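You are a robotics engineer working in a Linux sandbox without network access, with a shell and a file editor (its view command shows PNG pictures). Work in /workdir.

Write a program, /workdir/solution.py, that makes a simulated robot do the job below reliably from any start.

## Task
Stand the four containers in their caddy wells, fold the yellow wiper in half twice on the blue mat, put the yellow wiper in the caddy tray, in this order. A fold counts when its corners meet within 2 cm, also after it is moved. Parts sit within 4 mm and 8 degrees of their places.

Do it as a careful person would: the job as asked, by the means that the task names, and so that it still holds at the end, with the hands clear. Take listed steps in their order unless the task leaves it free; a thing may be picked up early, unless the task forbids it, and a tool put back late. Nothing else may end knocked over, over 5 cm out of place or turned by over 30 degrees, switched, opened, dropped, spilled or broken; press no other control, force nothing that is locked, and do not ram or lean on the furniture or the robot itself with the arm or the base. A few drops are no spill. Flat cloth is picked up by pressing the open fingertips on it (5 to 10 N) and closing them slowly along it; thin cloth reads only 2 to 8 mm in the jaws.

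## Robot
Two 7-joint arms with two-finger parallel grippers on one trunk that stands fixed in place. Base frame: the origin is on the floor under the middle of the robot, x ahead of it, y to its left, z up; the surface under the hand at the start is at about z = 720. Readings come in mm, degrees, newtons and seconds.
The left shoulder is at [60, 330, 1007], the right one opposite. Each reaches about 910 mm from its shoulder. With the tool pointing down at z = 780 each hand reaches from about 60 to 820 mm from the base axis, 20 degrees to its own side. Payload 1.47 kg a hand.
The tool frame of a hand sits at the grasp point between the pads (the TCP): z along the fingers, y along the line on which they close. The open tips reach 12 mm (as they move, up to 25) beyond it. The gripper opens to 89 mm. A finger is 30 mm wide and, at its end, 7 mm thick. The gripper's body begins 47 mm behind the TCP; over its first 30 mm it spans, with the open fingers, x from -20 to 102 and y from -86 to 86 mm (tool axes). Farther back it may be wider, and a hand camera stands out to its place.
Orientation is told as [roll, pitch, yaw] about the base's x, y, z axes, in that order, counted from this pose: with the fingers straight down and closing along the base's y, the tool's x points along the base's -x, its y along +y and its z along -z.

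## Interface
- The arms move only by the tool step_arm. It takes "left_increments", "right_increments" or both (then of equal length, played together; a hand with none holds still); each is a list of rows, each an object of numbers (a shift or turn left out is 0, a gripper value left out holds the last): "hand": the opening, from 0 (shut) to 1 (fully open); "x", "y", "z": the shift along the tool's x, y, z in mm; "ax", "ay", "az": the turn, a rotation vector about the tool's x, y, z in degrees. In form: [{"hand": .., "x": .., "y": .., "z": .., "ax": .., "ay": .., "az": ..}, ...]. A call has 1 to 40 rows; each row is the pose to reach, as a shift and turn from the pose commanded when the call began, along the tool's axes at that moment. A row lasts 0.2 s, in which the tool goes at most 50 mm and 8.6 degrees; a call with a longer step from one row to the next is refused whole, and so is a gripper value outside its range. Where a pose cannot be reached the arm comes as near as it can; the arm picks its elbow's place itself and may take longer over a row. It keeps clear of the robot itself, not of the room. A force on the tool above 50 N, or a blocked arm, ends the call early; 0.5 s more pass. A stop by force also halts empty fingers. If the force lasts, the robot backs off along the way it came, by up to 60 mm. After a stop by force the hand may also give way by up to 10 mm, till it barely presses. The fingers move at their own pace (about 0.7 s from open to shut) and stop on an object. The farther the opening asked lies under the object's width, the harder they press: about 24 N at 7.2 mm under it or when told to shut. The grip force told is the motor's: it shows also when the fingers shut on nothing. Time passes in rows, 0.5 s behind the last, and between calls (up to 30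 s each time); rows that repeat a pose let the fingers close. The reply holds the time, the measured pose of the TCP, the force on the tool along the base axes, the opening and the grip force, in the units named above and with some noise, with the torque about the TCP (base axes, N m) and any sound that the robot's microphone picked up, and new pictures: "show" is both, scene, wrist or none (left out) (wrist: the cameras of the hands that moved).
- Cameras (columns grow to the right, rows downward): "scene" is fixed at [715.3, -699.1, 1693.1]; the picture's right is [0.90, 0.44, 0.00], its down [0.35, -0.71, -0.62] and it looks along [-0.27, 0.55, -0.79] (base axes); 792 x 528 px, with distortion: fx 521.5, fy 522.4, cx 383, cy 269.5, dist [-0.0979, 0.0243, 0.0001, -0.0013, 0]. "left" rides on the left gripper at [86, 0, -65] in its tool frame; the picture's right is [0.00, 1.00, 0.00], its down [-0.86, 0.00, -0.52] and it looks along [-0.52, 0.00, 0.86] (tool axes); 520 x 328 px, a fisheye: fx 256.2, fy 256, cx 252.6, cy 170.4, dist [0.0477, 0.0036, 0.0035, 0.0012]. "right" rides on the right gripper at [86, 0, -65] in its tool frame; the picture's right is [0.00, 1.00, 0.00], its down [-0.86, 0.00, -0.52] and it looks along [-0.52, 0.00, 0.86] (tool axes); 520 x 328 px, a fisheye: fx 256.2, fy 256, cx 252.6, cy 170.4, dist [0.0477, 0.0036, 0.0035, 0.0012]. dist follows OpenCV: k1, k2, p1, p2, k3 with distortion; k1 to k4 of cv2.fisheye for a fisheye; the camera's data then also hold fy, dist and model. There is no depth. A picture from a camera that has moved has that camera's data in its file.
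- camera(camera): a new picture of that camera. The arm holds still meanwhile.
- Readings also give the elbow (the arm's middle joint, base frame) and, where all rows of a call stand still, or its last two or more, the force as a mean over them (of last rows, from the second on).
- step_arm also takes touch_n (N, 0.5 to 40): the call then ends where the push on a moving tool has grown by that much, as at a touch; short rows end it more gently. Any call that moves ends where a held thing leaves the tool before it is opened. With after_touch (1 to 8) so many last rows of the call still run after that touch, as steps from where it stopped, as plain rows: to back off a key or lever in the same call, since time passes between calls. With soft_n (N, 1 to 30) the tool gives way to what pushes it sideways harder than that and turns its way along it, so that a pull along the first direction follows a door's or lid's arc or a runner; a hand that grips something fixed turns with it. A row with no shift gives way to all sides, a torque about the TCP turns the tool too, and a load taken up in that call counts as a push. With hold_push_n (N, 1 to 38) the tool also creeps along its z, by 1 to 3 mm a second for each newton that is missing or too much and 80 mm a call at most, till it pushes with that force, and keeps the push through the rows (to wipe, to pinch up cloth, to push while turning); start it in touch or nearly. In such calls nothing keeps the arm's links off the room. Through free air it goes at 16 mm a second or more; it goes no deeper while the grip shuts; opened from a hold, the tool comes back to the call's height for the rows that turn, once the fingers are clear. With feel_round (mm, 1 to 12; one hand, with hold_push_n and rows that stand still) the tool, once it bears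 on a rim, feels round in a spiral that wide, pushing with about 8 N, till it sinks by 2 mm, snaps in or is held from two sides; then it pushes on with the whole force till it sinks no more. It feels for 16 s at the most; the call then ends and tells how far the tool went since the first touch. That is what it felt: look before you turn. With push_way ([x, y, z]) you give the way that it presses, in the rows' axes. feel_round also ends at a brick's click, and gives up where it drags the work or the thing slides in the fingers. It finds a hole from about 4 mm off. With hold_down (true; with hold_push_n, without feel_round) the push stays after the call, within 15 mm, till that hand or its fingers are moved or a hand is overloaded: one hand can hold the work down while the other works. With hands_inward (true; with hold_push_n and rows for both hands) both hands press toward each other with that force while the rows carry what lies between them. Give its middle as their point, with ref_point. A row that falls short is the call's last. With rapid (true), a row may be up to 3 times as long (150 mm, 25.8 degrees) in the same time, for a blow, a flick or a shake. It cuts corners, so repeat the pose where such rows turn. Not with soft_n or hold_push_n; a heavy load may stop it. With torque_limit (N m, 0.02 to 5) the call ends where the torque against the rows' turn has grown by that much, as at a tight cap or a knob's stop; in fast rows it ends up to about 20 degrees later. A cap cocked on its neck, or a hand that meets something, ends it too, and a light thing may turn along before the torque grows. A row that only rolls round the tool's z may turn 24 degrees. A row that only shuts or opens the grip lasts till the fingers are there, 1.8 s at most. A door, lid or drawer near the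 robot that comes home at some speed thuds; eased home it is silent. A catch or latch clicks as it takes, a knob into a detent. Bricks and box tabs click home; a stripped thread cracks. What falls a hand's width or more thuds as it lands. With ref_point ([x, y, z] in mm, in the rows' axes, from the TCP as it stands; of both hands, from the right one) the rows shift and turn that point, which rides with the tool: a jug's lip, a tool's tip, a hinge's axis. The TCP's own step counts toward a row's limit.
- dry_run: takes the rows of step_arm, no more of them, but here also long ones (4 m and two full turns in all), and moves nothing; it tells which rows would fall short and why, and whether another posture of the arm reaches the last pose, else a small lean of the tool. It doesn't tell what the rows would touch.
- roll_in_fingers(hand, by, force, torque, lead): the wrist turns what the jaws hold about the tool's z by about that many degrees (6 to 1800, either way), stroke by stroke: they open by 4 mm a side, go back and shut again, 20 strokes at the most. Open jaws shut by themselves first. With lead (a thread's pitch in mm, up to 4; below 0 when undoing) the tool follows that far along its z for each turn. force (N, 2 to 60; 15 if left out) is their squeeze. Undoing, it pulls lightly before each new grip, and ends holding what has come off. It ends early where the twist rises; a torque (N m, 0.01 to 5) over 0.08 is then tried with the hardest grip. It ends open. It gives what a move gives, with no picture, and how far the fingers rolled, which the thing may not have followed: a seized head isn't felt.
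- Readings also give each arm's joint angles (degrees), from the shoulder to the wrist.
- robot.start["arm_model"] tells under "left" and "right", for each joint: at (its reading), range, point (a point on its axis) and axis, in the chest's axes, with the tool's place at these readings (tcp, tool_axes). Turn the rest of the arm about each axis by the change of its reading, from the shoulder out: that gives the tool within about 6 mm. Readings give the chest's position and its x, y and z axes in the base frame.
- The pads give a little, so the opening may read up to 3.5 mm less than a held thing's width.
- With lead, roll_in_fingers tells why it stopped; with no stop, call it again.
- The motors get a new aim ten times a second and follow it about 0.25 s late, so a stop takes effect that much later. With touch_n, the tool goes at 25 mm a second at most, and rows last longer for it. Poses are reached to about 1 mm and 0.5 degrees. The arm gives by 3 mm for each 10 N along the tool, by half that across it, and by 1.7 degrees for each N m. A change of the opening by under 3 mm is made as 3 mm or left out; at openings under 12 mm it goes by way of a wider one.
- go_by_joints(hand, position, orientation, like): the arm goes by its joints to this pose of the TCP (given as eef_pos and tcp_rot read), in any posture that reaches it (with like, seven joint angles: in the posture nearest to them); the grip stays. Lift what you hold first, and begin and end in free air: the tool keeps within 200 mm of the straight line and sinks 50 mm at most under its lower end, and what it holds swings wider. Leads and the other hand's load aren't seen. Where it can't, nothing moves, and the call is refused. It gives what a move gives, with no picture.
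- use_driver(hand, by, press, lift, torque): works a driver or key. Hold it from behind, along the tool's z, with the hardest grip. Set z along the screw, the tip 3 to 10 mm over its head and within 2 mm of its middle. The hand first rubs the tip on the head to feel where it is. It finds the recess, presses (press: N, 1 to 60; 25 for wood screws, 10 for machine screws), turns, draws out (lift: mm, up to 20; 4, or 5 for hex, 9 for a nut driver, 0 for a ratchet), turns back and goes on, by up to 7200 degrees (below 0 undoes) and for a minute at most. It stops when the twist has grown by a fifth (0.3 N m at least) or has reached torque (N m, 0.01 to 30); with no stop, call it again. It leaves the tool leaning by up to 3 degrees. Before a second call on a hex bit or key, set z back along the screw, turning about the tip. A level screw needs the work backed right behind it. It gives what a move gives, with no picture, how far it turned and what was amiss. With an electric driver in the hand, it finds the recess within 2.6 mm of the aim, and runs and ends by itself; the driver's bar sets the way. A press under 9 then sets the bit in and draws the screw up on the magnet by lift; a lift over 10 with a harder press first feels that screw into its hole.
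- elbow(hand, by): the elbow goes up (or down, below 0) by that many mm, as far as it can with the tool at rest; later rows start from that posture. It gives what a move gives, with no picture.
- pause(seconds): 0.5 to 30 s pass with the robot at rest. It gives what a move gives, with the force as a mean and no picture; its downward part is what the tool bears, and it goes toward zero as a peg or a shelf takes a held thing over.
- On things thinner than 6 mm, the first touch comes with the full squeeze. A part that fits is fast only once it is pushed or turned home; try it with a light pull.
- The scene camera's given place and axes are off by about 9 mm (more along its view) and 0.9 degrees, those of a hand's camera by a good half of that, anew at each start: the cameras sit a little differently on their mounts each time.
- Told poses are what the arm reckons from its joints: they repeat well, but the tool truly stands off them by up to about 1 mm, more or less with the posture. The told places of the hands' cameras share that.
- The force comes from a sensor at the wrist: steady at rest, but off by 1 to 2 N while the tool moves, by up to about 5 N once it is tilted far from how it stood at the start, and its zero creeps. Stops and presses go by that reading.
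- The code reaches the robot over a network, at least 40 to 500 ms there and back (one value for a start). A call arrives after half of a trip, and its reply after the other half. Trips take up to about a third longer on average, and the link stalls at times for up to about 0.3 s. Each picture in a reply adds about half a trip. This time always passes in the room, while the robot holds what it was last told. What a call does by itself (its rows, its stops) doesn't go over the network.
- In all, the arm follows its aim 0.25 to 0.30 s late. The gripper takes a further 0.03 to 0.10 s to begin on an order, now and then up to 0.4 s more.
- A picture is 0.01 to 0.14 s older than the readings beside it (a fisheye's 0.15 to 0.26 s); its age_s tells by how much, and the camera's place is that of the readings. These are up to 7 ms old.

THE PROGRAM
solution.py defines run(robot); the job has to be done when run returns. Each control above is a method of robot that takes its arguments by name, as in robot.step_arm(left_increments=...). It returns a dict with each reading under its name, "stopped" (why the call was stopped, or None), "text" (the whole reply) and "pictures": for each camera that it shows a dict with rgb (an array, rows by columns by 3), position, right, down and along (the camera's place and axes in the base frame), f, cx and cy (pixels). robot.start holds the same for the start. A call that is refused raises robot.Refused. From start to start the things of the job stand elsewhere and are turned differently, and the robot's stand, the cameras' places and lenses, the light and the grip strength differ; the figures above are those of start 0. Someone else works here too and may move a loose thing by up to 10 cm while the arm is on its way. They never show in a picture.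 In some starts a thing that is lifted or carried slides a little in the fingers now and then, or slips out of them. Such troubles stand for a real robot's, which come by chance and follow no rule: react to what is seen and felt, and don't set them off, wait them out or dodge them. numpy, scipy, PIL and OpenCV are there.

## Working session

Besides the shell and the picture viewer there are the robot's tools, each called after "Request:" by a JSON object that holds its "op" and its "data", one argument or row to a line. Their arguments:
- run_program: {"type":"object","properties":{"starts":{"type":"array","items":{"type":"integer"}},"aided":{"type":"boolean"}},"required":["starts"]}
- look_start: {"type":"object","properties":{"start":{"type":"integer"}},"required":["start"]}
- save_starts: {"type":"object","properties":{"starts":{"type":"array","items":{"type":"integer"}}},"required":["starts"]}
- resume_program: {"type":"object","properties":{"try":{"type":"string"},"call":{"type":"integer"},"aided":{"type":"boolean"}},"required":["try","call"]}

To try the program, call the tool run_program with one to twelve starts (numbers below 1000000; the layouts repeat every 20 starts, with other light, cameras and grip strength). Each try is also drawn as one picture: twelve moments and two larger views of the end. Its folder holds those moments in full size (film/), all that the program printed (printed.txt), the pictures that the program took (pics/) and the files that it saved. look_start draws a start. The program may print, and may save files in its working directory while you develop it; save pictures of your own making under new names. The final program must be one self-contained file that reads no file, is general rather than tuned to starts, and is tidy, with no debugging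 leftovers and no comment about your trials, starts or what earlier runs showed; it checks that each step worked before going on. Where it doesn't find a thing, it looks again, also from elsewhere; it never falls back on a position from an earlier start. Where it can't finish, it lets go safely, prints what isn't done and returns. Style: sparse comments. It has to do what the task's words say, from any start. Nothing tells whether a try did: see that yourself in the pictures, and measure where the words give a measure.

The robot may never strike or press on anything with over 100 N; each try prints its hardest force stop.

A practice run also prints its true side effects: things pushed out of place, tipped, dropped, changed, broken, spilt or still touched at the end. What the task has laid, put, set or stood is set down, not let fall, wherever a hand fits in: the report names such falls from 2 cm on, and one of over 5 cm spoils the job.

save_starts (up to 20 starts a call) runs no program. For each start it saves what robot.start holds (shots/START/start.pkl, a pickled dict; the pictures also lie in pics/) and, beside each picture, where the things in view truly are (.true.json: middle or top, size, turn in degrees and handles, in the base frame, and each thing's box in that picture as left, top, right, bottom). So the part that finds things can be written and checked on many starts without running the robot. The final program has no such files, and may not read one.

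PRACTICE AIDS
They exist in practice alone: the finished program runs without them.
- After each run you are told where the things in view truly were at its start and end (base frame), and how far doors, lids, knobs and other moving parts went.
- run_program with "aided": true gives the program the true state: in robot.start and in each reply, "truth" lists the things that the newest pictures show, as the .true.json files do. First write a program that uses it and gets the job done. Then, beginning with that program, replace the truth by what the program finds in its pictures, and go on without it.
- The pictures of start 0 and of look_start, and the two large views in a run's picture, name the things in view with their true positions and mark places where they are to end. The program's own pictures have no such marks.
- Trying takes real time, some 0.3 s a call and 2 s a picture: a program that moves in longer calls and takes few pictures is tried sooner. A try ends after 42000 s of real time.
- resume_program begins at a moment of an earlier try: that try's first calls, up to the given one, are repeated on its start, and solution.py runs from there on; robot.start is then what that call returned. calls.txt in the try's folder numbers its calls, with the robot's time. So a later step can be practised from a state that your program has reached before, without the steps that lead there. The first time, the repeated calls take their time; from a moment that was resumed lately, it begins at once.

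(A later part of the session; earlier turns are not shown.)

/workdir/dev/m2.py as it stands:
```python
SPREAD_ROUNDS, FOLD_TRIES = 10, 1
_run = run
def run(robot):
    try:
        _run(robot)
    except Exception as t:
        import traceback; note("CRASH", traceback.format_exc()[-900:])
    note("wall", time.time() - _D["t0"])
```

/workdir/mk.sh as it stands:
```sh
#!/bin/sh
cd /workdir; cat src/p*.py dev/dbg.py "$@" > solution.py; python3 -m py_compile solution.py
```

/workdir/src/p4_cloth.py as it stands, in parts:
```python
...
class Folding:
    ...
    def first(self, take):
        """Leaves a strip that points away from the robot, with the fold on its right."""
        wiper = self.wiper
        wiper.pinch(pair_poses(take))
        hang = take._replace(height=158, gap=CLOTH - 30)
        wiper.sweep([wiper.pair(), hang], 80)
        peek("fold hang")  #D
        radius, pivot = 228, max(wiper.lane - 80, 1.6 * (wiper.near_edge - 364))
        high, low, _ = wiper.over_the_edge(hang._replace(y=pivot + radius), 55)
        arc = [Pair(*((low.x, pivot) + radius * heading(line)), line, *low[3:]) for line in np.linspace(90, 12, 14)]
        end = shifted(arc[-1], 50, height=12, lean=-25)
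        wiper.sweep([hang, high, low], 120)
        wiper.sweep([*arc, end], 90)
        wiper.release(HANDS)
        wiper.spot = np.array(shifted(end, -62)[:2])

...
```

```bash
cd /workdir; sed -i 's/radius, pivot = 228, max(wiper.lane - 80, 1.6 \* (wiper.near_edge - 364))/radius, pivot = 228, max(wiper.lane - 20, 1.2 * (wiper.near_edge - 312))/' src/p4_cloth.py; grep -n "radius, pivot" src/p4_cloth.py; ./mk.sh dev/m2.py
```

```text
398:        radius, pivot = 228, max(wiper.lane - 20, 1.2 * (wiper.near_edge - 312))
```

Request:
{"op": "run_program", "data": {
  "starts": [1,2,3,7,8,9,12,13,0,5,14,19],
  "aided": true
}}

```text
start 1: the program ran to its end; ended at 587 s after 277 calls; force stops 1, the hardest at 64 N; side effects: none; picture: runs/115_start1/film.png
truly, at the start (base frame, mm): rinse bottle middle [343.0, 126.0, 790.0], turned -60.0 degrees; swab canister middle [566.0, 89.0, 773.0], turned -132.0 degrees; duster can middle [453.0, 232.0, 782.0], turned -147.0 degrees; lens fluid vial middle [318.0, 339.0, 764.0], turned -117.0 degrees; yellow wiper middle [400.0, -111.0, 734.0], its own corners [[453.0, -55.0, 721.0], [497.0, -142.0, 741.0], [294.0, -183.0, 721.0], [370.0, -31.0, 721.0]], 31% lying open; blue mat top [430.0, -80.0, 720.0], turned -90.0 degrees; caddy tray top [370.0, -390.0, 724.0], turned -90.0 degrees; wipe-down caddy middle [406.0, -390.0, 737.0], turned -90.0 degrees; laser line leaflet middle [741.0, -100.0, 853.0], turned 90.0 degrees
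truly, at the end (base frame, mm): rinse bottle middle [510.0, -309.0, 794.0], turned -61.0 degrees; swab canister middle [510.0, -487.0, 777.0], turned -133.0 degrees; duster can middle [509.0, -429.0, 786.0], turned -87.0 degrees; lens fluid vial middle [510.0, -372.0, 768.0], turned -106.0 degrees; yellow wiper middle [409.0, 32.0, 723.0], its own corners [[255.0, 59.0, 727.0], [248.0, 55.0, 721.0], [535.0, 132.0, 721.0], [537.0, 130.0, 723.0]], 49% lying open; blue mat top [430.0, -80.0, 720.0], turned -90.0 degrees; caddy tray top [370.0, -391.0, 724.0], turned -90.0 degrees; wipe-down caddy middle [406.0, -391.0, 737.0], turned -90.0 degrees
Trying again, since a move ended early (stopped in row 3 (left hand): the force on the tool passed its limit at 64 N (the readings are from after the stop) (hand on the other arm); the commanded pose is now the measured one).
Not done: the wiper does not lie folded in the tray.

start 2: the program ran to its end; ended at 750 s after 323 calls; force stops 0; side effects: none; picture: runs/115_start2/film.png
truly, at the start (base frame, mm): rinse bottle middle [534.0, 233.0, 790.0], turned 167.0 degrees; swab canister middle [510.0, 351.0, 773.0], turned 172.0 degrees; duster can middle [476.0, 4.0, 782.0], turned 101.0 degrees; lens fluid vial middle [697.0, 252.0, 764.0], turned -51.0 degrees; yellow wiper middle [505.0, -146.0, 736.0], its own corners [[585.0, -83.0, 721.0], [602.0, -179.0, 734.0], [393.0, -183.0, 721.0], [498.0, -63.0, 721.0]], 31% lying open; blue mat top [530.0, -130.0, 720.0], turned -90.0 degrees; caddy tray top [470.0, -440.0, 724.0], turned -90.0 degrees; wipe-down caddy middle [506.0, -440.0, 737.0], turned -90.0 degrees; laser line leaflet middle [841.0, -150.0, 853.0], turned 90.0 degrees
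truly, at the end (base frame, mm): rinse bottle middle [611.0, -359.0, 794.0], turned 168.0 degrees; swab canister middle [610.0, -536.0, 777.0], turned 152.0 degrees; duster can middle [610.0, -478.0, 786.0], turned 101.0 degrees; lens fluid vial middle [610.0, -422.0, 768.0], turned -50.0 degrees; yellow wiper middle [592.0, -6.0, 727.0], its own corners [[597.0, 109.0, 739.0], [512.0, 73.0, 721.0], [576.0, -151.0, 733.0], [444.0, -67.0, 721.0]], 48% lying open; blue mat top [530.0, -130.0, 720.0], turned -90.0 degrees; caddy tray top [470.0, -441.0, 724.0], turned -90.0 degrees; wipe-down caddy middle [506.0, -441.0, 737.0], turned -90.0 degrees
Trying again, since the wiper does not lie flat.
Not done: the wiper does not lie folded in the tray.

start 3: the program ran to its end; ended at 571 s after 300 calls; force stops 0; side effects: none; picture: runs/115_start3/film.png
truly, at the start (base frame, mm): rinse bottle middle [569.0, 283.0, 790.0], turned 109.0 degrees; swab canister middle [333.0, 131.0, 773.0], turned -21.0 degrees; duster can middle [370.0, 259.0, 782.0], turned 65.0 degrees; lens fluid vial middle [484.0, 249.0, 764.0], turned -131.0 degrees; yellow wiper middle [445.0, -79.0, 733.0], its own corners [[469.0, -35.0, 721.0], [539.0, -48.0, 736.0], [379.0, -173.0, 722.0], [384.0, -20.0, 721.0]], 29% lying open; blue mat top [480.0, -80.0, 720.0], turned -90.0 degrees; caddy tray top [420.0, -390.0, 724.0], turned -90.0 degrees; wipe-down caddy middle [456.0, -390.0, 737.0], turned -90.0 degrees; laser line leaflet middle [791.0, -100.0, 853.0], turned 90.0 degrees
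truly, at the end (base frame, mm): rinse bottle middle [559.0, -307.0, 794.0], turned 115.0 degrees; swab canister middle [558.0, -485.0, 777.0], turned -21.0 degrees; duster can middle [560.0, -425.0, 786.0], turned 123.0 degrees; lens fluid vial middle [559.0, -370.0, 768.0], turned -92.0 degrees; yellow wiper middle [483.0, 242.0, 731.0], its own corners [[505.0, 154.0, 722.0], [534.0, 205.0, 721.0], [552.0, 191.0, 721.0], [423.0, 170.0, 721.0]], 24% lying open; blue mat top [480.0, -80.0, 720.0], turned -90.0 degrees; caddy tray top [420.0, -389.0, 724.0], turned -90.0 degrees; wipe-down caddy middle [456.0, -389.0, 737.0], turned -90.0 degrees
Trying again, since the wiper does not lie flat.
Not done: the wiper does not lie folded in the tray.

start 7: the program ran to its end; ended at 592 s after 327 calls; force stops 0; side effects: none; picture: runs/115_start7/film.png
truly, at the start (base frame, mm): rinse bottle middle [607.0, 231.0, 790.0], turned -11.0 degrees; swab canister middle [372.0, 426.0, 773.0], turned -63.0 degrees; duster can middle [385.0, 156.0, 782.0], turned -163.0 degrees; lens fluid vial middle [570.0, 149.0, 764.0], turned 13.0 degrees; yellow wiper middle [453.0, -56.0, 735.0], its own corners [[494.0, -26.0, 721.0], [547.0, -91.0, 743.0], [344.0, -120.0, 721.0], [435.0, 29.0, 721.0]], 31% lying open; blue mat top [480.0, -30.0, 720.0], turned -90.0 degrees; caddy tray top [420.0, -340.0, 724.0], turned -90.0 degrees; wipe-down caddy middle [456.0, -340.0, 737.0], turned -90.0 degrees
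truly, at the end (base frame, mm): rinse bottle middle [560.0, -258.0, 794.0], turned -9.0 degrees; swab canister middle [559.0, -437.0, 777.0], turned -63.0 degrees; duster can middle [560.0, -377.0, 786.0], turned -100.0 degrees; lens fluid vial middle [560.0, -321.0, 768.0], turned 2.0 degrees; yellow wiper middle [527.0, 48.0, 725.0], its own corners [[421.0, 132.0, 721.0], [538.0, 151.0, 721.0], [596.0, -109.0, 721.0], [366.0, -51.0, 721.0]], 68% lying open; blue mat top [480.0, -30.0, 720.0], turned -90.0 degrees; caddy tray top [420.0, -340.0, 724.0], turned -90.0 degrees; wipe-down caddy middle [456.0, -340.0, 737.0], turned -90.0 degrees
Trying again, since the wiper does not lie flat.
Not done: the wiper does not lie folded in the tray.

start 8: the program ran to its end; ended at 655 s after 369 calls; force stops 0; side effects: none; picture: runs/115_start8/film.png
truly, at the start (base frame, mm): rinse bottle middle [385.0, 395.0, 790.0], turned 132.0 degrees; swab canister middle [558.0, 196.0, 773.0], turned -23.0 degrees; duster can middle [613.0, 354.0, 782.0], turned -7.0 degrees; lens fluid vial middle [450.0, 501.0, 764.0], turned -173.0 degrees; yellow wiper middle [450.0, 49.0, 735.0], its own corners [[500.0, 98.0, 721.0], [548.0, 21.0, 739.0], [340.0, -13.0, 721.0], [441.0, 128.0, 721.0]], 30% lying open; blue mat top [430.0, 20.0, 720.0], turned -90.0 degrees; caddy tray top [370.0, -290.0, 724.0], turned -90.0 degrees; laser line leaflet middle [741.0, 0.0, 853.0], turned 90.0 degrees; wipe-down caddy middle [406.0, -290.0, 737.0], turned -90.0 degrees
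truly, at the end (base frame, mm): rinse bottle middle [509.0, -207.0, 794.0], turned 132.0 degrees; swab canister middle [509.0, -386.0, 777.0], turned 45.0 degrees; duster can middle [510.0, -325.0, 786.0], turned -28.0 degrees; lens fluid vial middle [510.0, -270.0, 768.0], turned -171.0 degrees; yellow wiper middle [447.0, 239.0, 732.0], its own corners [[354.0, 204.0, 722.0], [433.0, 189.0, 721.0], [411.0, 146.0, 723.0], [448.0, 145.0, 721.0]], 26% lying open; blue mat top [430.0, 20.0, 720.0], turned -90.0 degrees; caddy tray top [370.0, -290.0, 724.0], turned -90.0 degrees; wipe-down caddy middle [406.0, -290.0, 737.0], turned -90.0 degrees
Trying again, since the wiper does not lie flat.
Not done: the wiper does not lie folded in the tray.

start 9: the program ran to its end; ended at 704 s after 441 calls; force stops 0; side effects: wk vial on the floor; picture: runs/115_start9/film.png
truly, at the start (base frame, mm): rinse bottle middle [328.0, 243.0, 790.0], turned 29.0 degrees; swab canister middle [602.0, 323.0, 773.0], turned 162.0 degrees; duster can middle [406.0, 232.0, 782.0], turned -95.0 degrees; lens fluid vial middle [314.0, 409.0, 764.0], turned 160.0 degrees; yellow wiper middle [424.0, 18.0, 734.0], its own corners [[455.0, 95.0, 721.0], [523.0, 17.0, 737.0], [347.0, -81.0, 721.0], [370.0, 85.0, 721.0]], 31% lying open; blue mat top [480.0, 20.0, 720.0], turned -90.0 degrees; caddy tray top [420.0, -290.0, 724.0], turned -90.0 degrees; wipe-down caddy middle [456.0, -290.0, 737.0], turned -90.0 degrees; laser line leaflet middle [791.0, 0.0, 853.0], turned 90.0 degrees
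truly, at the end (base frame, mm): rinse bottle middle [560.0, -208.0, 794.0], turned 85.0 degrees; swab canister middle [559.0, -386.0, 777.0], turned 162.0 degrees; duster can middle [560.0, -326.0, 786.0], turned -34.0 degrees; lens fluid vial middle [724.0, -742.0, 12.0], turned 39.0 degrees; yellow wiper middle [424.0, 18.0, 734.0], its own corners [[455.0, 95.0, 721.0], [523.0, 17.0, 737.0], [347.0, -81.0, 721.0], [370.0, 85.0, 721.0]], 31% lying open; blue mat top [480.0, 20.0, 720.0], turned -90.0 degrees; caddy tray top [420.0, -290.0, 724.0], turned -90.0 degrees; wipe-down caddy middle [456.0, -290.0, 737.0], turned -90.0 degrees
Not done: the lens fluid vial does not stand in its well; the wiper does not lie folded in the tray.

start 12: the program ran to its end; ended at 487 s after 280 calls; force stops 0; side effects: none; picture: runs/115_start12/film.png
truly, at the start (base frame, mm): rinse bottle middle [627.0, 77.0, 790.0], turned -165.0 degrees; swab canister middle [665.0, 244.0, 773.0], turned -160.0 degrees; duster can middle [514.0, 211.0, 782.0], turned -150.0 degrees; lens fluid vial middle [526.0, 380.0, 764.0], turned -162.0 degrees; yellow wiper middle [501.0, -25.0, 735.0], its own corners [[545.0, 47.0, 721.0], [588.0, -50.0, 729.0], [402.0, -99.0, 722.0], [487.0, 52.0, 722.0]], 29% lying open; blue mat top [580.0, -80.0, 720.0], turned -90.0 degrees; caddy tray top [520.0, -390.0, 724.0], turned -90.0 degrees; wipe-down caddy middle [556.0, -390.0, 737.0], turned -90.0 degrees
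truly, at the end (base frame, mm): rinse bottle middle [660.0, -308.0, 794.0], turned -167.0 degrees; swab canister middle [659.0, -486.0, 777.0], turned -160.0 degrees; duster can middle [660.0, -427.0, 786.0], turned -149.0 degrees; lens fluid vial middle [660.0, -370.0, 768.0], turned -152.0 degrees; yellow wiper middle [554.0, 112.0, 723.0], its own corners [[684.0, 208.0, 724.0], [677.0, 208.0, 721.0], [393.0, 129.0, 724.0], [400.0, 134.0, 725.0]], 48% lying open; blue mat top [580.0, -80.0, 720.0], turned -90.0 degrees; caddy tray top [520.0, -390.0, 724.0], turned -90.0 degrees; wipe-down caddy middle [556.0, -390.0, 737.0], turned -90.0 degrees
Trying again, since a move ended early (out of reach).
Not done: the wiper does not lie folded in the tray.

start 13: the program ran to its end; ended at 634 s after 344 calls; force stops 0; side effects: none; picture: runs/115_start13/film.png
truly, at the start (base frame, mm): rinse bottle middle [541.0, 324.0, 790.0], turned 76.0 degrees; swab canister middle [665.0, 438.0, 773.0], turned 163.0 degrees; duster can middle [573.0, 107.0, 782.0], turned 47.0 degrees; lens fluid vial middle [525.0, 190.0, 764.0], turned 122.0 degrees; yellow wiper middle [642.0, -35.0, 736.0], its own corners [[656.0, 39.0, 721.0], [734.0, -16.0, 743.0], [582.0, -142.0, 721.0], [589.0, 25.0, 721.0]], 29% lying open; blue mat top [630.0, -30.0, 720.0], turned -90.0 degrees; caddy tray top [570.0, -340.0, 724.0], turned -90.0 degrees; wipe-down caddy middle [606.0, -340.0, 737.0], turned -90.0 degrees
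truly, at the end (base frame, mm): rinse bottle middle [710.0, -257.0, 794.0], turned 78.0 degrees; swab canister middle [709.0, -436.0, 777.0], turned 162.0 degrees; duster can middle [709.0, -377.0, 786.0], turned 52.0 degrees; lens fluid vial middle [709.0, -319.0, 768.0], turned -148.0 degrees; yellow wiper middle [673.0, 83.0, 724.0], its own corners [[663.0, 286.0, 728.0], [497.0, 42.0, 721.0], [731.0, -123.0, 733.0], [638.0, 124.0, 721.0]], 70% lying open; blue mat top [630.0, -30.0, 720.0], turned -90.0 degrees; caddy tray top [570.0, -340.0, 724.0], turned -90.0 degrees; wipe-down caddy middle [606.0, -340.0, 737.0], turned -90.0 degrees
Trying again, since the wiper does not lie flat.
Not done: the wiper does not lie folded in the tray.

start 0: the program ran to its end; ended at 780 s after 444 calls; force stops 0; side effects: none; picture: runs/115_start0/film.png
truly, at the start (base frame, mm): rinse bottle middle [641.0, 405.0, 790.0], turned -30.0 degrees; swab canister middle [596.0, 254.0, 773.0], turned 19.0 degrees; duster can middle [476.0, 356.0, 782.0], turned 165.0 degrees; lens fluid vial middle [564.0, 187.0, 764.0], turned -22.0 degrees; yellow wiper middle [467.0, 45.0, 735.0], its own corners [[489.0, 86.0, 721.0], [565.0, 67.0, 740.0], [402.0, -49.0, 721.0], [407.0, 104.0, 721.0]], 30% lying open; blue mat top [480.0, 20.0, 720.0], turned -90.0 degrees; caddy tray top [420.0, -290.0, 724.0], turned -90.0 degrees; wipe-down caddy middle [456.0, -290.0, 737.0], turned -90.0 degrees; laser line leaflet middle [791.0, 0.0, 853.0], turned 90.0 degrees
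truly, at the end (base frame, mm): rinse bottle middle [576.0, -138.0, 794.0], turned -18.0 degrees; swab canister middle [644.0, -302.0, 777.0], turned -43.0 degrees; duster can middle [622.0, -246.0, 786.0], turned -171.0 degrees; lens fluid vial middle [600.0, -195.0, 768.0], turned -22.0 degrees; yellow wiper middle [291.0, 203.0, 716.0], its own corners [[251.0, 232.0, 647.0], [247.0, 280.0, 688.0], [263.0, 283.0, 677.0], [254.0, 219.0, 646.0]], 24% lying open; blue mat top [480.0, 20.0, 720.0], turned -90.0 degrees; caddy tray top [478.0, -267.0, 724.0], turned -67.0 degrees; wipe-down caddy middle [512.0, -254.0, 737.0], turned -67.0 degrees
Trying again, since a move ended early (out of reach).
Not done: the wiper does not lie folded in the tray.

start 5: the program ran to its end; ended at 459 s after 243 calls; force stops 0; side effects: none; picture: runs/115_start5/film.png
truly, at the start (base frame, mm): rinse bottle middle [411.0, 227.0, 790.0], turned -65.0 degrees; swab canister middle [332.0, 317.0, 773.0], turned 1.0 degrees; duster can middle [348.0, 412.0, 782.0], turned 9.0 degrees; lens fluid vial middle [419.0, 354.0, 764.0], turned 172.0 degrees; yellow wiper middle [429.0, -39.0, 734.0], its own corners [[459.0, 0.0, 721.0], [528.0, -42.0, 733.0], [341.0, -135.0, 721.0], [395.0, 35.0, 721.0]], 30% lying open; blue mat top [480.0, -30.0, 720.0], turned -90.0 degrees; caddy tray top [420.0, -340.0, 724.0], turned -90.0 degrees; wipe-down caddy middle [456.0, -340.0, 737.0], turned -90.0 degrees
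truly, at the end (base frame, mm): rinse bottle middle [560.0, -259.0, 794.0], turned -65.0 degrees; swab canister middle [560.0, -435.0, 777.0], turned 6.0 degrees; duster can middle [560.0, -377.0, 786.0], turned 17.0 degrees; lens fluid vial middle [560.0, -320.0, 768.0], turned -179.0 degrees; yellow wiper middle [393.0, 31.0, 725.0], its own corners [[318.0, 96.0, 721.0], [321.0, 98.0, 722.0], [322.0, 99.0, 725.0], [330.0, 107.0, 721.0]], 25% lying open; blue mat top [480.0, -30.0, 720.0], turned -90.0 degrees; caddy tray top [420.0, -340.0, 724.0], turned -90.0 degrees; wipe-down caddy middle [456.0, -340.0, 737.0], turned -90.0 degrees
Trying again, since the wiper is not in view.
Not done: the wiper does not lie folded in the tray.

start 14: the program ran to its end; ended at 496 s after 293 calls; force stops 1, the hardest at 62 N; side effects: none; picture: runs/115_start14/film.png
truly, at the start (base frame, mm): rinse bottle middle [330.0, 550.0, 790.0], turned 102.0 degrees; swab canister middle [303.0, 318.0, 773.0], turned -148.0 degrees; duster can middle [529.0, 470.0, 782.0], turned -180.0 degrees; lens fluid vial middle [405.0, 590.0, 764.0], turned -7.0 degrees; yellow wiper middle [399.0, 60.0, 734.0], its own corners [[440.0, 83.0, 721.0], [490.0, 24.0, 740.0], [284.0, 4.0, 721.0], [403.0, 140.0, 721.0]], 29% lying open; blue mat top [430.0, 70.0, 720.0], turned -90.0 degrees; caddy tray top [370.0, -240.0, 724.0], turned -90.0 degrees; laser line leaflet middle [741.0, 50.0, 853.0], turned 90.0 degrees; wipe-down caddy middle [406.0, -240.0, 737.0], turned -90.0 degrees
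truly, at the end (base frame, mm): rinse bottle middle [510.0, -157.0, 794.0], turned 100.0 degrees; swab canister middle [510.0, -336.0, 777.0], turned -148.0 degrees; duster can middle [509.0, -277.0, 786.0], turned -180.0 degrees; lens fluid vial middle [510.0, -220.0, 768.0], turned -8.0 degrees; yellow wiper middle [406.0, 134.0, 723.0], its own corners [[535.0, 237.0, 726.0], [530.0, 237.0, 725.0], [243.0, 160.0, 726.0], [250.0, 164.0, 731.0]], 51% lying open; blue mat top [430.0, 70.0, 720.0], turned -90.0 degrees; caddy tray top [370.0, -240.0, 724.0], turned -90.0 degrees; wipe-down caddy middle [406.0, -240.0, 737.0], turned -90.0 degrees
Trying again, since a move ended early (stopped in row 3 (left hand): the force on the tool passed its limit at 62 N (the readings are from after the stop) (hand on the other arm); the commanded pose is now the measured one).
Not done: the wiper does not lie folded in the tray.

start 19: the program ran to its end; ended at 328 s after 180 calls; force stops 0; side effects: none; picture: runs/115_start19/film.png
truly, at the start (base frame, mm): rinse bottle middle [611.0, 225.0, 790.0], turned 47.0 degrees; swab canister middle [396.0, 7.0, 773.0], turned -69.0 degrees; duster can middle [412.0, 257.0, 782.0], turned 147.0 degrees; lens fluid vial middle [278.0, 313.0, 764.0], turned -142.0 degrees; yellow wiper middle [387.0, -151.0, 736.0], its own corners [[418.0, -104.0, 721.0], [475.0, -167.0, 734.0], [302.0, -249.0, 721.0], [351.0, -72.0, 721.0]], 30% lying open; blue mat top [430.0, -130.0, 720.0], turned -90.0 degrees; caddy tray top [370.0, -440.0, 724.0], turned -90.0 degrees; wipe-down caddy middle [406.0, -440.0, 737.0], turned -90.0 degrees; laser line leaflet middle [741.0, -150.0, 853.0], turned 90.0 degrees
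truly, at the end (base frame, mm): rinse bottle middle [510.0, -358.0, 794.0], turned 46.0 degrees; swab canister middle [510.0, -537.0, 777.0], turned -69.0 degrees; duster can middle [509.0, -477.0, 786.0], turned -155.0 degrees; lens fluid vial middle [261.0, 366.0, 732.0], turned -163.0 degrees; yellow wiper middle [387.0, -151.0, 736.0], its own corners [[418.0, -104.0, 721.0], [475.0, -167.0, 734.0], [302.0, -249.0, 721.0], [351.0, -72.0, 721.0]], 30% lying open; blue mat top [430.0, -130.0, 720.0], turned -90.0 degrees; caddy tray top [370.0, -440.0, 724.0], turned -90.0 degrees; wipe-down caddy middle [406.0, -440.0, 737.0], turned -90.0 degrees
Not done: the lens fluid vial does not stand in its well; the wiper does not lie folded in the tray.
```

```bash
cd /workdir; for s in 1 2 3 7 8 9 12 13 0 5 14 19; do echo "=== $s"; grep -E "CLOTH|ROUND|midline|FLAT|pinched|overhang|bent|PACKET|MEASURE|TROUBLE|SHORT|RESULT|REDO|CRASH|wall|rect" runs/115_start$s/log.txt | cut -c1-190; done
```

```text
=== 1
  SHORT right hand : row 11 (row 11: the arm is stretched; short by 8.0 mm and 0.0 degrees) [[380, 549, 1019, 180, 0, 0], [454, 232, 977, 270, 0, 0]] t 143.20
TROUBLE a move ended early (out of reach) [ 380.2  549.1 1019.1  180.2   -0.4    0.1] [453.7 231.9 977.3 270.3  -0.1  -0.3] 143.20
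CLOTH 4 250.30 429.26 [ 368.8 -391.4    0. ]
ROUND 0 area 0.29 t 254.60 [([415.0, -56.0], -253, 0.0), ([292.0, -219.0], -122, 0.68)] False
ROUND 1 area 0.29 t 288.40 [([496.0, -84.0], 26, 0.0), ([284.0, -155.0], -169, 0.0)] False
ROUND 2 area 0.29 t 311.30 None False
ROUND 3 area 0.33 t 356.30 [([407.0, 252.0], 86, 0.0), ([494.0, 50.0], -72, 1.0)] False
ROUND 4 area 0.34 t 381.60 [([314.0, 140.0], -156, 0.66), ([494.0, 52.0], -75, 1.0)] False
ROUND 5 area 0.34 t 411.90 [([343.0, 233.0], -200, 0.0), ([496.0, 48.0], -77, 1.0)] False
ROUND 6 area 0.35 t 435.50 [([344.0, 254.0], 126, 0.17), ([560.0, 152.0], 10, 0.75)] False
ROUND 7 area 0.49 t 485.40 [([403.0, 120.0], 144, 1.0), ([448.0, -159.0], -122, 0.83)] False
  midline? 289.34 [288.2 286.2] [460.5  -7.   91.9 260.2   8.  180.  180.    0.    0. ]
FLAT 523.90
  rect [400.   37.4] 11.62 [294.5 145.5]
  T pinched right [[261,60,727],[254,55,721],[529,121,721],[531,119,723]] d [10,283,3,276,275,284] 0.45
TROUBLE a move ended early (stopped in row 3 (left hand): the force on the tool passed its limit at 64 N (the readings are from after the stop) (hand on the other arm); the commanded pose is
RESULT False 586.50
wall 1491.15
=== 2
CLOTH 4 300.80 528.93 [ 470.5 -440.6    0.1]
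ROUND 0 area 0.30 t 305.40 [([497.0, -65.0], 68, 0.79), ([377.0, -225.0], -140, 0.64)] False
ROUND 1 area 0.72 t 352.20 [([626.0, 116.0], 44, 1.0), ([633.0, -84.0], -12, 0.73)] False
ROUND 2 area 0.71 t 382.30 [([632.0, 106.0], 42, 1.0), ([473.0, -117.0], -87, 0.0)] False
ROUND 3 area 0.54 t 431.10 [([672.0, 110.0], 55, 0.68), ([433.0, -37.0], 167, 1.0)] False
ROUND 4 area 0.78 t 480.00 [([663.0, -22.0], -13, 0.0), ([387.0, -110.0], -141, 1.0)] False
  midline? 287.10 [224.2 196.5] [564.4  75.  151.5 196.2   8.  180.  180.    0.    0. ]
ROUND 5 area 0.66 t 531.90 [([403.0, -5.0], -161, 1.0), ([663.0, -126.0], -57, 0.76)] False
ROUND 6 area 0.59 t 572.00 [([655.0, 91.0], 1, 0.0), ([657.0, -128.0], -73, 0.7)] False
ROUND 7 area 0.54 t 620.00 [([429.0, 43.0], -162, 1.0), ([676.0, -97.0], -70, 0.53)] False
ROUND 8 area 0.55 t 663.80 [([500.0, 192.0], 115, 0.68), ([617.0, -71.0], -119, 0.0)] False
ROUND 9 area 0.52 t 694.90 [([504.0, 188.0], 111, 0.27), ([675.0, -14.0], -3, 0.0)] False
TROUBLE the wiper does not lie flat 738.60
RESULT False 749.40
wall 1839.04
=== 3
TROUBLE the duster can slipped [ 381.9  549.8 1019.9  179.9   -0.1    0. ] [369.6 259.4 985.5 269.7  -0.2   0. ] 125.60
  SHORT stopped in row 1 (right hand): the held thing left the tool; the commanded pose is now the measured one [[381, 550, 1020, 180, 0, 0], [559, -308, 856, 270, 0, 0]] t 232.40
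TROUBLE the rinse bottle slipped [ 380.6  550.4 1019.6  180.1    0.     0. ] [ 559.  -307.8  836.4  270.1   -0.1    0.2] 234.80
CLOTH 4 245.30 479.88 [ 419.3 -389.1   -0.1]
ROUND 0 area 0.28 t 249.00 [([545.0, -48.0], -1, 0.58), ([393.0, -214.0], -104, 0.53)] False
ROUND 1 area 0.28 t 277.50 [([476.0, 10.0], -269, 0.0), ([329.0, -107.0], 179, 0.32)] False
  SHORT stopped in row 4 (right hand): the arm was blocked (arm near the robot's body); the commanded pose is now the measured one [[482, -10, 763, 272, -6, -10], [345, -111, 766, 178, 10, -
TROUBLE the wiper slipped out 292.90
ROUND 2 area 0.35 t 305.30 None False
ROUND 3 area 0.22 t 346.20 None False
ROUND 4 area 0.23 t 388.60 [([569.0, 304.0], 26, 0.71), ([488.0, 157.0], -67, 1.0)] False
ROUND 5 area 0.22 t 414.30 None False
ROUND 6 area 0.22 t 451.70 [([581.0, 315.0], 35, 0.8), ([411.0, 175.0], -139, 1.0)] False
ROUND 7 area 0.20 t 476.40 None False
ROUND 8 area 0.22 t 514.20 [([587.0, 303.0], 20, 0.43), ([409.0, 169.0], -129, 1.0)] False
ROUND 9 area 0.22 t 538.40 [([586.0, 297.0], 18, 0.27), ([398.0, 227.0], -173, 0.14)] False
TROUBLE the wiper does not lie flat 558.40
RESULT False 570.70
wall 1523.60
=== 7
TROUBLE the duster can slipped [ 380.9  549.1 1019.9  180.     0.1    0.1] [383.9 159.  878.6 269.8  -0.1   0.1] 148.80
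CLOTH 4 259.80 479.65 [ 420.3 -338.7   -0. ]
ROUND 0 area 0.30 t 263.50 [([435.0, 27.0], 73, 0.79), ([339.0, -155.0], -126, 0.67)] False
ROUND 1 area 0.29 t 289.80 [([434.0, 30.0], 70, 0.91), ([553.0, -93.0], -31, 0.5)] False
  SHORT left hand : row 3 (row 3: the arm would meet the other arm; short by 12.0 mm and 0.0 degrees) [[425, 19, 808, 250, 0, 0], [538, -84, 797, 149, 0, 0]] t 294.50
TROUBLE a move ended early (out of reach) 294.50
ROUND 2 area 0.29 t 307.40 [([535.0, 8.0], 39, 0.13), ([423.0, -135.0], -65, 0.0)] False
ROUND 3 area 0.42 t 365.40 [([445.0, 3.0], 171, 1.0), ([631.0, -168.0], -49, 0.0)] False
ROUND 4 area 0.41 t 389.60 [([612.0, 120.0], 41, 0.14), ([441.0, -3.0], 174, 1.0)] False
ROUND 5 area 0.75 t 422.90 [([277.0, 151.0], 136, 0.44), ([565.0, 130.0], 35, 1.0)] False
ROUND 6 area 0.70 t 449.70 [([547.0, -83.0], -47, 1.0), ([281.0, -84.0], -139, 0.88)] False
ROUND 7 area 0.70 t 487.40 [([498.0, 144.0], 76, 0.0), ([557.0, -88.0], -40, 0.82)] False
ROUND 8 area 0.65 t 524.50 [([412.0, 168.0], 131, 0.72), ([364.0, -51.0], -148, 1.0)] False
ROUND 9 area 0.64 t 550.70 [([599.0, 163.0], 70, 0.0), ([607.0, -111.0], -57, 0.71)] False
TROUBLE the wiper does not lie flat 584.70
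RESULT False 591.70
wall 1504.79
=== 8
  SHORT stopped in row 2 (left hand): the held thing left the tool; the commanded pose is now the measured one [[460, 209, 823, 180, 0, 0], [380, -479, 1021, 180, 0, 0]] t 97.40
TROUBLE a move ended early (stopped in row 2 (left hand): the held thing left the tool; the comman [460.1 209.3 823.3 180.   -0.2   0.1] [ 379.9 -479.4 1021.1  179.7    0.1    0.2] 97.40
CLOTH 4 338.70 429.69 [ 367.9 -291.3    0.1]
ROUND 0 area 0.28 t 342.60 [([441.0, 122.0], 65, 0.71), ([340.0, -56.0], -123, 0.58)] False
ROUND 1 area 0.26 t 364.10 [([522.0, 97.0], 37, 0.0), ([391.0, -34.0], -67, 0.0)] False
ROUND 2 area 0.27 t 385.90 [([567.0, 31.0], -9, 0.71), ([328.0, -1.0], -184, 0.0)] False
ROUND 3 area 0.53 t 431.50 [([438.0, 191.0], 118, 0.57), ([377.0, -88.0], -141, 1.0)] False
ROUND 4 area 0.52 t 453.00 [([533.0, 173.0], 82, 0.49), ([375.0, -87.0], -141, 1.0)] False
ROUND 5 area 0.49 t 489.40 [([483.0, 77.0], 24, 0.94), ([275.0, -105.0], -116, 0.77)] False
ROUND 6 area 0.48 t 509.80 [([336.0, 232.0], 76, 0.63), ([390.0, -41.0], -60, 0.0)] False
ROUND 7 area 0.50 t 554.70 [([431.0, 180.0], 131, 0.74), ([434.0, -121.0], -126, 0.59)] False
ROUND 8 area 0.48 t 580.80 [([537.0, 178.0], 50, 0.58), ([561.0, -124.0], -55, 0.72)] False
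ROUND 9 area 0.48 t 618.70 None True
TROUBLE the wiper does not lie flat 648.40
RESULT False 654.70
wall 1554.46
=== 9
  SHORT stopped in row 5 (left hand): the held thing left the tool; the commanded pose is now the measured one [[315, 135, 960, 150, 0, 0], [381, -480, 1021, 180, 0, 0]] t 42.40
TROUBLE a move ended early (stopped in row 5 (left hand): the held thing left the tool; the comman [314.6 134.9 960.3 149.9  -0.2  -0.1] [ 381.  -479.9 1020.6  180.1   -0.2    0. ] 42.40
TROUBLE the lens fluid vial was not found [ 379.6  549.1 1019.7  180.2    0.1   -0.2] [ 446.6 -319.7  959.9  110.2   19.    -0.1] 98.50
TROUBLE the lens fluid vial was not found [ 382.3  549.2 1018.1  179.7    0.     0.1] [ 445.9 -281.6  959.5  250.1   19.2   -0.1] 160.40
TROUBLE the lens fluid vial was not found [ 382.8  549.6 1018.1  179.9   -0.1    0.2] [ 446.2 -282.   960.1  250.    19.1   -0.2] 224.20
TROUBLE the lens fluid vial was not found [ 380.2  549.  1020.3  179.7    0.     0. ] [ 459.8 -299.5  960.8  180.1   18.9    0. ] 290.90
TROUBLE the lens fluid vial was not found [ 380.2  549.1 1019.9  180.1    0.1   -0.1] [ 459.3 -300.7  960.3  180.3   19.1   -0.1] 353.80
TROUBLE the lens fluid vial was not found [ 383.1  549.4 1019.2  179.8   -0.1    0.1] [ 445.3 -319.1  961.1  109.7   18.8   -0.1] 417.70
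TROUBLE the lens fluid vial was not found [ 382.3  548.9 1021.   179.8    0.3   -0.4] [ 446.3 -319.5  961.   109.9   19.4    0.1] 486.60
TROUBLE the lens fluid vial was not found [ 381.2  549.2 1021.1  180.    -0.1    0. ] [ 445.4 -281.9  961.   250.    19.1   -0.1] 550.40
  SHORT stopped in row 5 (right hand): the held thing left the tool; the commanded pose is now the measured one [[382, 549, 1020, 180, 0, 0], [328, 243, 870, 270, 0, 0]] t 646.60
TROUBLE a move ended early (stopped in row 5 (right hand): the held thing left the tool; the comma [ 381.9  548.8 1020.4  180.     0.2   -0.1] [328.5 243.1 869.5 270.1   0.2   0.1] 646.60
CLOTH 3 698.40 479.52 [ 419.1 -290.4    0.1]
RESULT False 703.70
wall 784.00
=== 12
CLOTH 4 254.00 579.78 [ 520.2 -389.6   -0.1]
ROUND 0 area 0.28 t 257.60 [([535.0, 50.0], -266, 0.0), ([408.0, -141.0], -116, 0.63)] False
ROUND 1 area 0.30 t 279.70 [([604.0, 68.0], 43, 0.08), ([471.0, -108.0], -62, 0.0)] False
ROUND 2 area 0.38 t 330.00 [([714.0, 66.0], -1, 0.0), ([726.0, -226.0], -58, 0.64)] False
  midline? 289.13 [201.8 159.9] [650.3  57.  120.7 173.8   8.  180.  180.    0.    0. ]
ROUND 3 area 0.55 t 377.20 [([484.0, 51.0], 174, 1.0), ([667.0, -173.0], -98, 0.59)] False
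  midline? 292.57 [280.3 274.4] [609.7 -20.   97.3 252.3   8.  180.  180.    0.    0. ]
FLAT 419.60
  rect [549.4 131.1] 11.33 [298.5 145.5]
  T pinched right [[686,215,724],[679,215,721],[395,156,724],[403,161,725]] d [8,290,9,288,297,281] 0.48
TROUBLE a move ended early (out of reach) 472.00
  SHORT right hand : row 1 (row 1: the arm can't take that pose from this posture; short by 0.0 mm and 5.0 degrees) [[546, 184, 765, 281, -3, 1], [563, 68, 738, 100, 7, 1]] t 479.00
  SHORT stopped in row 3 (right hand): the held thing left the tool; the commanded pose is now the measured one [[546, 179, 840, 281, -4, 1], [559, 64, 814, 99, 7, 3]] t 480.60
RESULT False 487.10
wall 1251.57
=== 13
TROUBLE the lens fluid vial slipped [ 379.8  550.3 1017.9  180.2   -0.1    0.1] [495.3 179.2 867.7 270.    0.    0. ] 60.70
CLOTH 4 261.20 629.57 [ 569.3 -339.9   -0.2]
ROUND 0 area 0.28 t 264.90 [([590.0, 22.0], 104, 0.59), ([596.0, -176.0], -100, 0.47)] False
ROUND 1 area 0.69 t 305.60 [([468.0, 75.0], 145, 0.9), ([528.0, -180.0], -119, 0.92)] False
ROUND 2 area 0.70 t 339.10 [([702.0, 125.0], 97, 0.44), ([492.0, -71.0], -170, 0.0)] False
ROUND 3 area 0.70 t 365.10 [([569.0, 77.0], -260, 0.0), ([739.0, -126.0], -30, 0.33)] False
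  midline? 292.66 [205.9 154.7] [694.3 -27.3  66.  177.9   8.  180.  180.    0.    0. ]
ROUND 4 area 0.53 t 412.60 [([680.0, 204.0], 96, 0.45), ([527.0, -45.0], -166, 1.0)] False
ROUND 5 area 0.89 t 457.50 [([726.0, 111.0], 44, 1.0), ([696.0, -181.0], -72, 0.0)] False
ROUND 6 area 0.89 t 497.30 [([471.0, 149.0], 127, 0.51), ([440.0, -142.0], -139, 0.86)] False
ROUND 7 area 0.91 t 521.90 [([638.0, 117.0], 82, 0.0), ([715.0, -146.0], -9, 0.0)] False
  midline? 290.49 [290.7 240.4] [644.6  11.1  67.6 262.7   8.  180.  180.    0.    0. ]
ROUND 8 area 0.82 t 561.80 [([564.0, 202.0], 114, 0.76), ([454.0, -67.0], -152, 1.0)] False
ROUND 9 area 0.80 t 589.40 [([656.0, 160.0], 67, 0.0), ([702.0, -180.0], -76, 0.81)] False
TROUBLE the wiper does not lie flat 624.90
RESULT False 633.50
wall 1581.38
=== 0
TROUBLE the lens fluid vial slipped [564.6 185.2 819.3 210.4  -0.4   0.2] [ 380.2 -479.4 1020.1  180.1   -0.2   -0.1] 37.20
TROUBLE the swab canister did not go into its well [ 378.9  549.2 1019.5  180.1    0.3    0. ] [ 644.7 -285.4  899.7  320.3    0.2   -0.2] 167.90
CLOTH 4 411.90 480.46 [ 479.8 -256.1   24. ]
ROUND 0 area 0.29 t 415.60 [([571.0, 67.0], -3, 0.63), ([416.0, -91.0], -103, 0.62)] False
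ROUND 1 area 0.29 t 443.50 [([509.0, 136.0], 65, 0.07), ([379.0, -39.0], -139, 0.0)] False
ROUND 2 area 0.35 t 483.40 [([642.0, 203.0], 24, 0.23), ([474.0, -26.0], -144, 1.0)] False
ROUND 3 area 0.34 t 509.80 [([563.0, 216.0], 126, 0.06), ([471.0, -30.0], -143, 0.91)] False
ROUND 4 area 0.33 t 530.10 [([506.0, 146.0], 166, 0.08), ([596.0, -21.0], -23, 0.0)] False
ROUND 5 area 0.46 t 581.40 [([618.0, 242.0], 71, 0.09), ([404.0, 80.0], -178, 1.0)] False
ROUND 6 area 0.43 t 599.80 [([403.0, 87.0], -180, 1.0), ([629.0, -14.0], -12, 0.0)] False
ROUND 7 area 0.42 t 621.20 [([624.0, 141.0], -4, 0.0), ([406.0, 85.0], -178, 0.73)] False
ROUND 8 area 0.55 t 656.70 [([546.0, 63.0], -21, 1.0), ([279.0, -30.0], -113, 0.6)] False
  midline? 295.79 [283.  277.5] [463.4  89.4  90.6 255.    8.  180.  180.    0.    0. ]
FLAT 695.40
  rect [451.2 121.5] 11.92 [297.  146.5]
  T pinched right [[299,141,721],[305,145,731],[588,199,722],[583,200,721]] d [12,288,5,290,295,284] 0.46
  T pinched left [[314,161,721],[323,164,731],[570,209,723],[567,209,721]] d [14,251,4,258,260,248] 0.43
  T overhang [[239,226,665],[242,281,719],[256,282,691],[243,214,663]] d [77,31,75,13,64,87] 0.23
  SHORT left hand : row 3 (row 3: the arm would meet the robot's body; short by 9.0 mm and 0.0 degrees) [[265, 268, 756, 271, 0, 0], [372, 147, 754, 89, -4, 30]] t 768.80
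TROUBLE a move ended early (out of reach) 768.80
RESULT False 780.30
wall 1871.71
=== 5
CLOTH 4 247.20 479.82 [ 420.7 -338.6   -0. ]
ROUND 0 area 0.29 t 251.30 [([395.0, 34.0], 85, 0.57), ([353.0, -167.0], -105, 0.64)] False
ROUND 1 area 0.76 t 293.80 [([336.0, 113.0], 141, 1.0), ([372.0, -158.0], -125, 0.94)] False
  midline? 292.57 [287.9 286.7] [513.7  11.5  81.  259.9   8.  180.  180.    0.    0. ]
FLAT 330.50
  rect [448.9  39.2] 12.32 [295.5 146.5]
  T pinched right [[586,114,723],[302,52,721],[309,50,733],[584,113,724]] d [291,14,282,2,284,289] 0.45
  T pinched left [[564,126,723],[320,80,721],[325,78,731],[560,125,725]] d [248,11,240,5,244,244] 0.42
  T overhang [[245,184,703],[247,190,709],[248,191,732],[252,194,711]] d [9,23,22,15,30,7] 0.22
  T bent [-4.2  0.5  1.1] [[267,179,679],[268,186,685],[263,187,690],[269,191,690]] d [9,7,7,16,14,7] 0.20
  rect [393.7  31.6] -0.63 [140.5 147.5]
  PACKET size [140.5 147.5] diagonal 134.37 true ([[0, 0, 0, 0], [6, 3, 1, -10], [1, 2, 5, 1]], 16)
TROUBLE the wiper is not in view 449.10
RESULT False 459.10
wall 1176.30
=== 14
CLOTH 4 213.30 429.18 [ 368.6 -240.     0.2]
ROUND 0 area 0.29 t 217.70 [([495.0, 21.0], -34, 0.68), ([285.0, -34.0], -128, 0.58)] False
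ROUND 1 area 0.28 t 243.30 None False
ROUND 2 area 0.41 t 281.60 [([461.0, 409.0], 50, 0.43), ([515.0, 168.0], -51, 0.58)] False
ROUND 3 area 0.52 t 331.90 [([330.0, 68.0], -163, 1.0), ([568.0, -56.0], -60, 0.38)] False
ROUND 4 area 0.50 t 354.60 [([534.0, 272.0], 67, 0.31), ([329.0, 64.0], -161, 0.99)] False
ROUND 5 area 0.69 t 391.90 [([536.0, 80.0], -17, 1.0), ([273.0, -44.0], -110, 0.84)] False
  midline? 293.04 [284.  280.1] [413.6 105.   90.  256.    8.  180.  180.    0.    0. ]
FLAT 430.20
  rect [399.8 136.9] 11.43 [296.5 145.5]
  T pinched right [[537,220,727],[533,221,726],[250,157,726],[257,161,732]] d [4,290,10,286,294,283] 0.47
TROUBLE a move ended early (stopped in row 3 (left hand): the force on the tool passed its limit at 62 N (the readings are from after the stop) (hand on the other arm); the commanded pose is
RESULT False 495.50
wall 1297.86
=== 19
  SHORT stopped in row 5 (right hand): the held thing left the tool; the commanded pose is now the measured one [[379, 550, 1020, 180, 0, 0], [278, 315, 868, 270, 0, 0]] t 44.40
TROUBLE a move ended early (stopped in row 5 (right hand): the held thing left the tool; the comma [ 379.3  550.2 1020.4  180.1   -0.2    0. ] [277.7 314.7 867.6 269.6   0.2   0. ] 44.40
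  SHORT stopped in row 5 (right hand): the held thing left the tool; the commanded pose is now the measured one [[381, 550, 1020, 180, 0, 0], [412, 259, 879, 270, 0, 0]] t 116.40
TROUBLE a move ended early (stopped in row 5 (right hand): the held thing left the tool; the comma [ 380.7  550.3 1020.   179.9    0.1    0. ] [412.3 258.6 878.9 270.    0.   -0.1] 116.40
TROUBLE the lens fluid vial cannot be taken where it lies [ 380.3  549.4 1023.1  180.    -0.3   -0.4] [ 509.6 -358.3  899.7  270.3    0.     0. ] 242.40
TROUBLE the lens fluid vial cannot be taken where it lies [227.2 370.4 960.8 119.8  18.9  -0.4] [ 379.7 -479.2 1019.5  180.     0.3    0.2] 255.60
TROUBLE the lens fluid vial cannot be taken where it lies [244.3 339.2 960.8 120.2  18.8   1.1] [ 379.7 -479.2 1019.5  180.     0.3    0.2] 264.00
TROUBLE the lens fluid vial cannot be taken where it lies [228.6 395.4 961.4 120.2  18.8  -0.1] [ 379.7 -479.3 1019.5  180.     0.3    0.2] 277.10
TROUBLE the lens fluid vial cannot be taken where it lies [228.5 395.9 960.7 119.9  19.1  -0.3] [ 379.7 -479.3 1019.5  180.     0.3    0.2] 290.10
TROUBLE the lens fluid vial cannot be taken where it lies [236.1 396.9 959.9 120.2  19.2   0.3] [ 379.7 -479.3 1019.5  180.     0.3    0.2] 299.60
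TROUBLE the lens fluid vial cannot be taken where it lies [233.4 392.2 961.1 119.8  18.9   0. ] [ 379.7 -479.3 1019.5  180.     0.3    0.2] 309.10
TROUBLE the lens fluid vial cannot be taken where it lies [243.8 337.4 961.  120.6  18.1   2. ] [ 379.5 -479.4 1019.7  180.     0.3    0.2] 317.20
CLOTH 3 323.70 429.38 [ 370.3 -439.9    0. ]
RESULT False 327.60
wall 369.42
```

```bash
cd /workdir; diff <(sed -n '1,/^class Folding/p' dev/src_112/p4_cloth.py) <(sed -n '1,/^class Folding/p' src/p4_cloth.py); diff dev/src_112/p2_vision.py src/p2_vision.py; diff dev/src_112/p1_base.py src/p1_base.py; cat dev/cm.py
```

```text
9,11d8
< # How hanging halves are brushed over the mat and laid down: the way still to go, the height and the fingers' lean.
< FIRST_LAY = ((200, 145, 10), (175, 115, 20), (135, 103, 25), (0, 12, 25))
< 
124,125c121,122
<     def press(self, hands, push, end=0.0, inward=None):
<         """Press the fingertips down and close them slowly; with `inward`, the finger on that side keeps its place."""
---
>     def press(self, hands, push):
>         """Press the fingertips down and close them slowly."""
129,135c126,127
<             ramp = np.r_[[start] * 4, np.arange(start - 7, max(end, 10) + 3, -7), end]
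<             rows = {}
<             for hand in hands:
<                 here = arms.pose(hand)
<                 shifts = (start - np.maximum(ramp, 8))[:, None] / 2 * (np.zeros(2) if inward is None else inward)
<                 rows[hand] = [arms.rows(hand, [Pose(*(here[:2] + s), *here[2:])], w)[0] for s, w in zip(shifts, ramp)]
<             if not arms.send(rows, hold_push_n=push):
---
>             ramp = np.r_[[start] * 4, np.arange(start - 7, 13, -7), 0]
>             if not arms.send({h: [{"hand": min(float(w) / JAW_SPAN, 1.0)} for w in ramp] for h in hands}, hold_push_n=push):
137c129
<         if not end and min(arms.read(h, "gripper_force") for h in hands) < 12:
---
>         if min(arms.read(h, "gripper_force") for h in hands) < 12:
351a352,355
>     def tips(self, direction):
>         """The outermost tips on either side, of corners that point this way."""
>         return self.points[(self.points @ heading(direction + np.array([-30, 30]))).argmax(0)]
> 
import sys,glob,cv2,numpy as np
# cm.py size pattern [pattern..] : one row of cloth top views per run folder
S=int(sys.argv[1]); rows=[]
for pat in sys.argv[2:]:
    pat,_,sl=pat.partition('@')
    for d in sorted(glob.glob('/workdir/runs/'+pat+('' if 'start' in pat else '_*'))):
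        f=sorted(glob.glob(d+'/c*.png'))
        if sl: f=eval('f['+sl+']')
        ims=[cv2.resize(cv2.imread(x),(S,S),interpolation=cv2.INTER_AREA) for x in f]
        n=1560//S
        for i in range(0,len(ims),n):
            r=np.hstack((ims[i:i+n]+[ims[0]*0]*n)[:n]); cv2.putText(r,d.split('start')[-1],(3,S-5),0,.5,(255,0,255),2); rows.append(r)
im=np.vstack(rows); w=np.flatnonzero(im.any((0,2))).max()+1
cv2.imwrite('/workdir/dev/m.png',im[:,:w])
```

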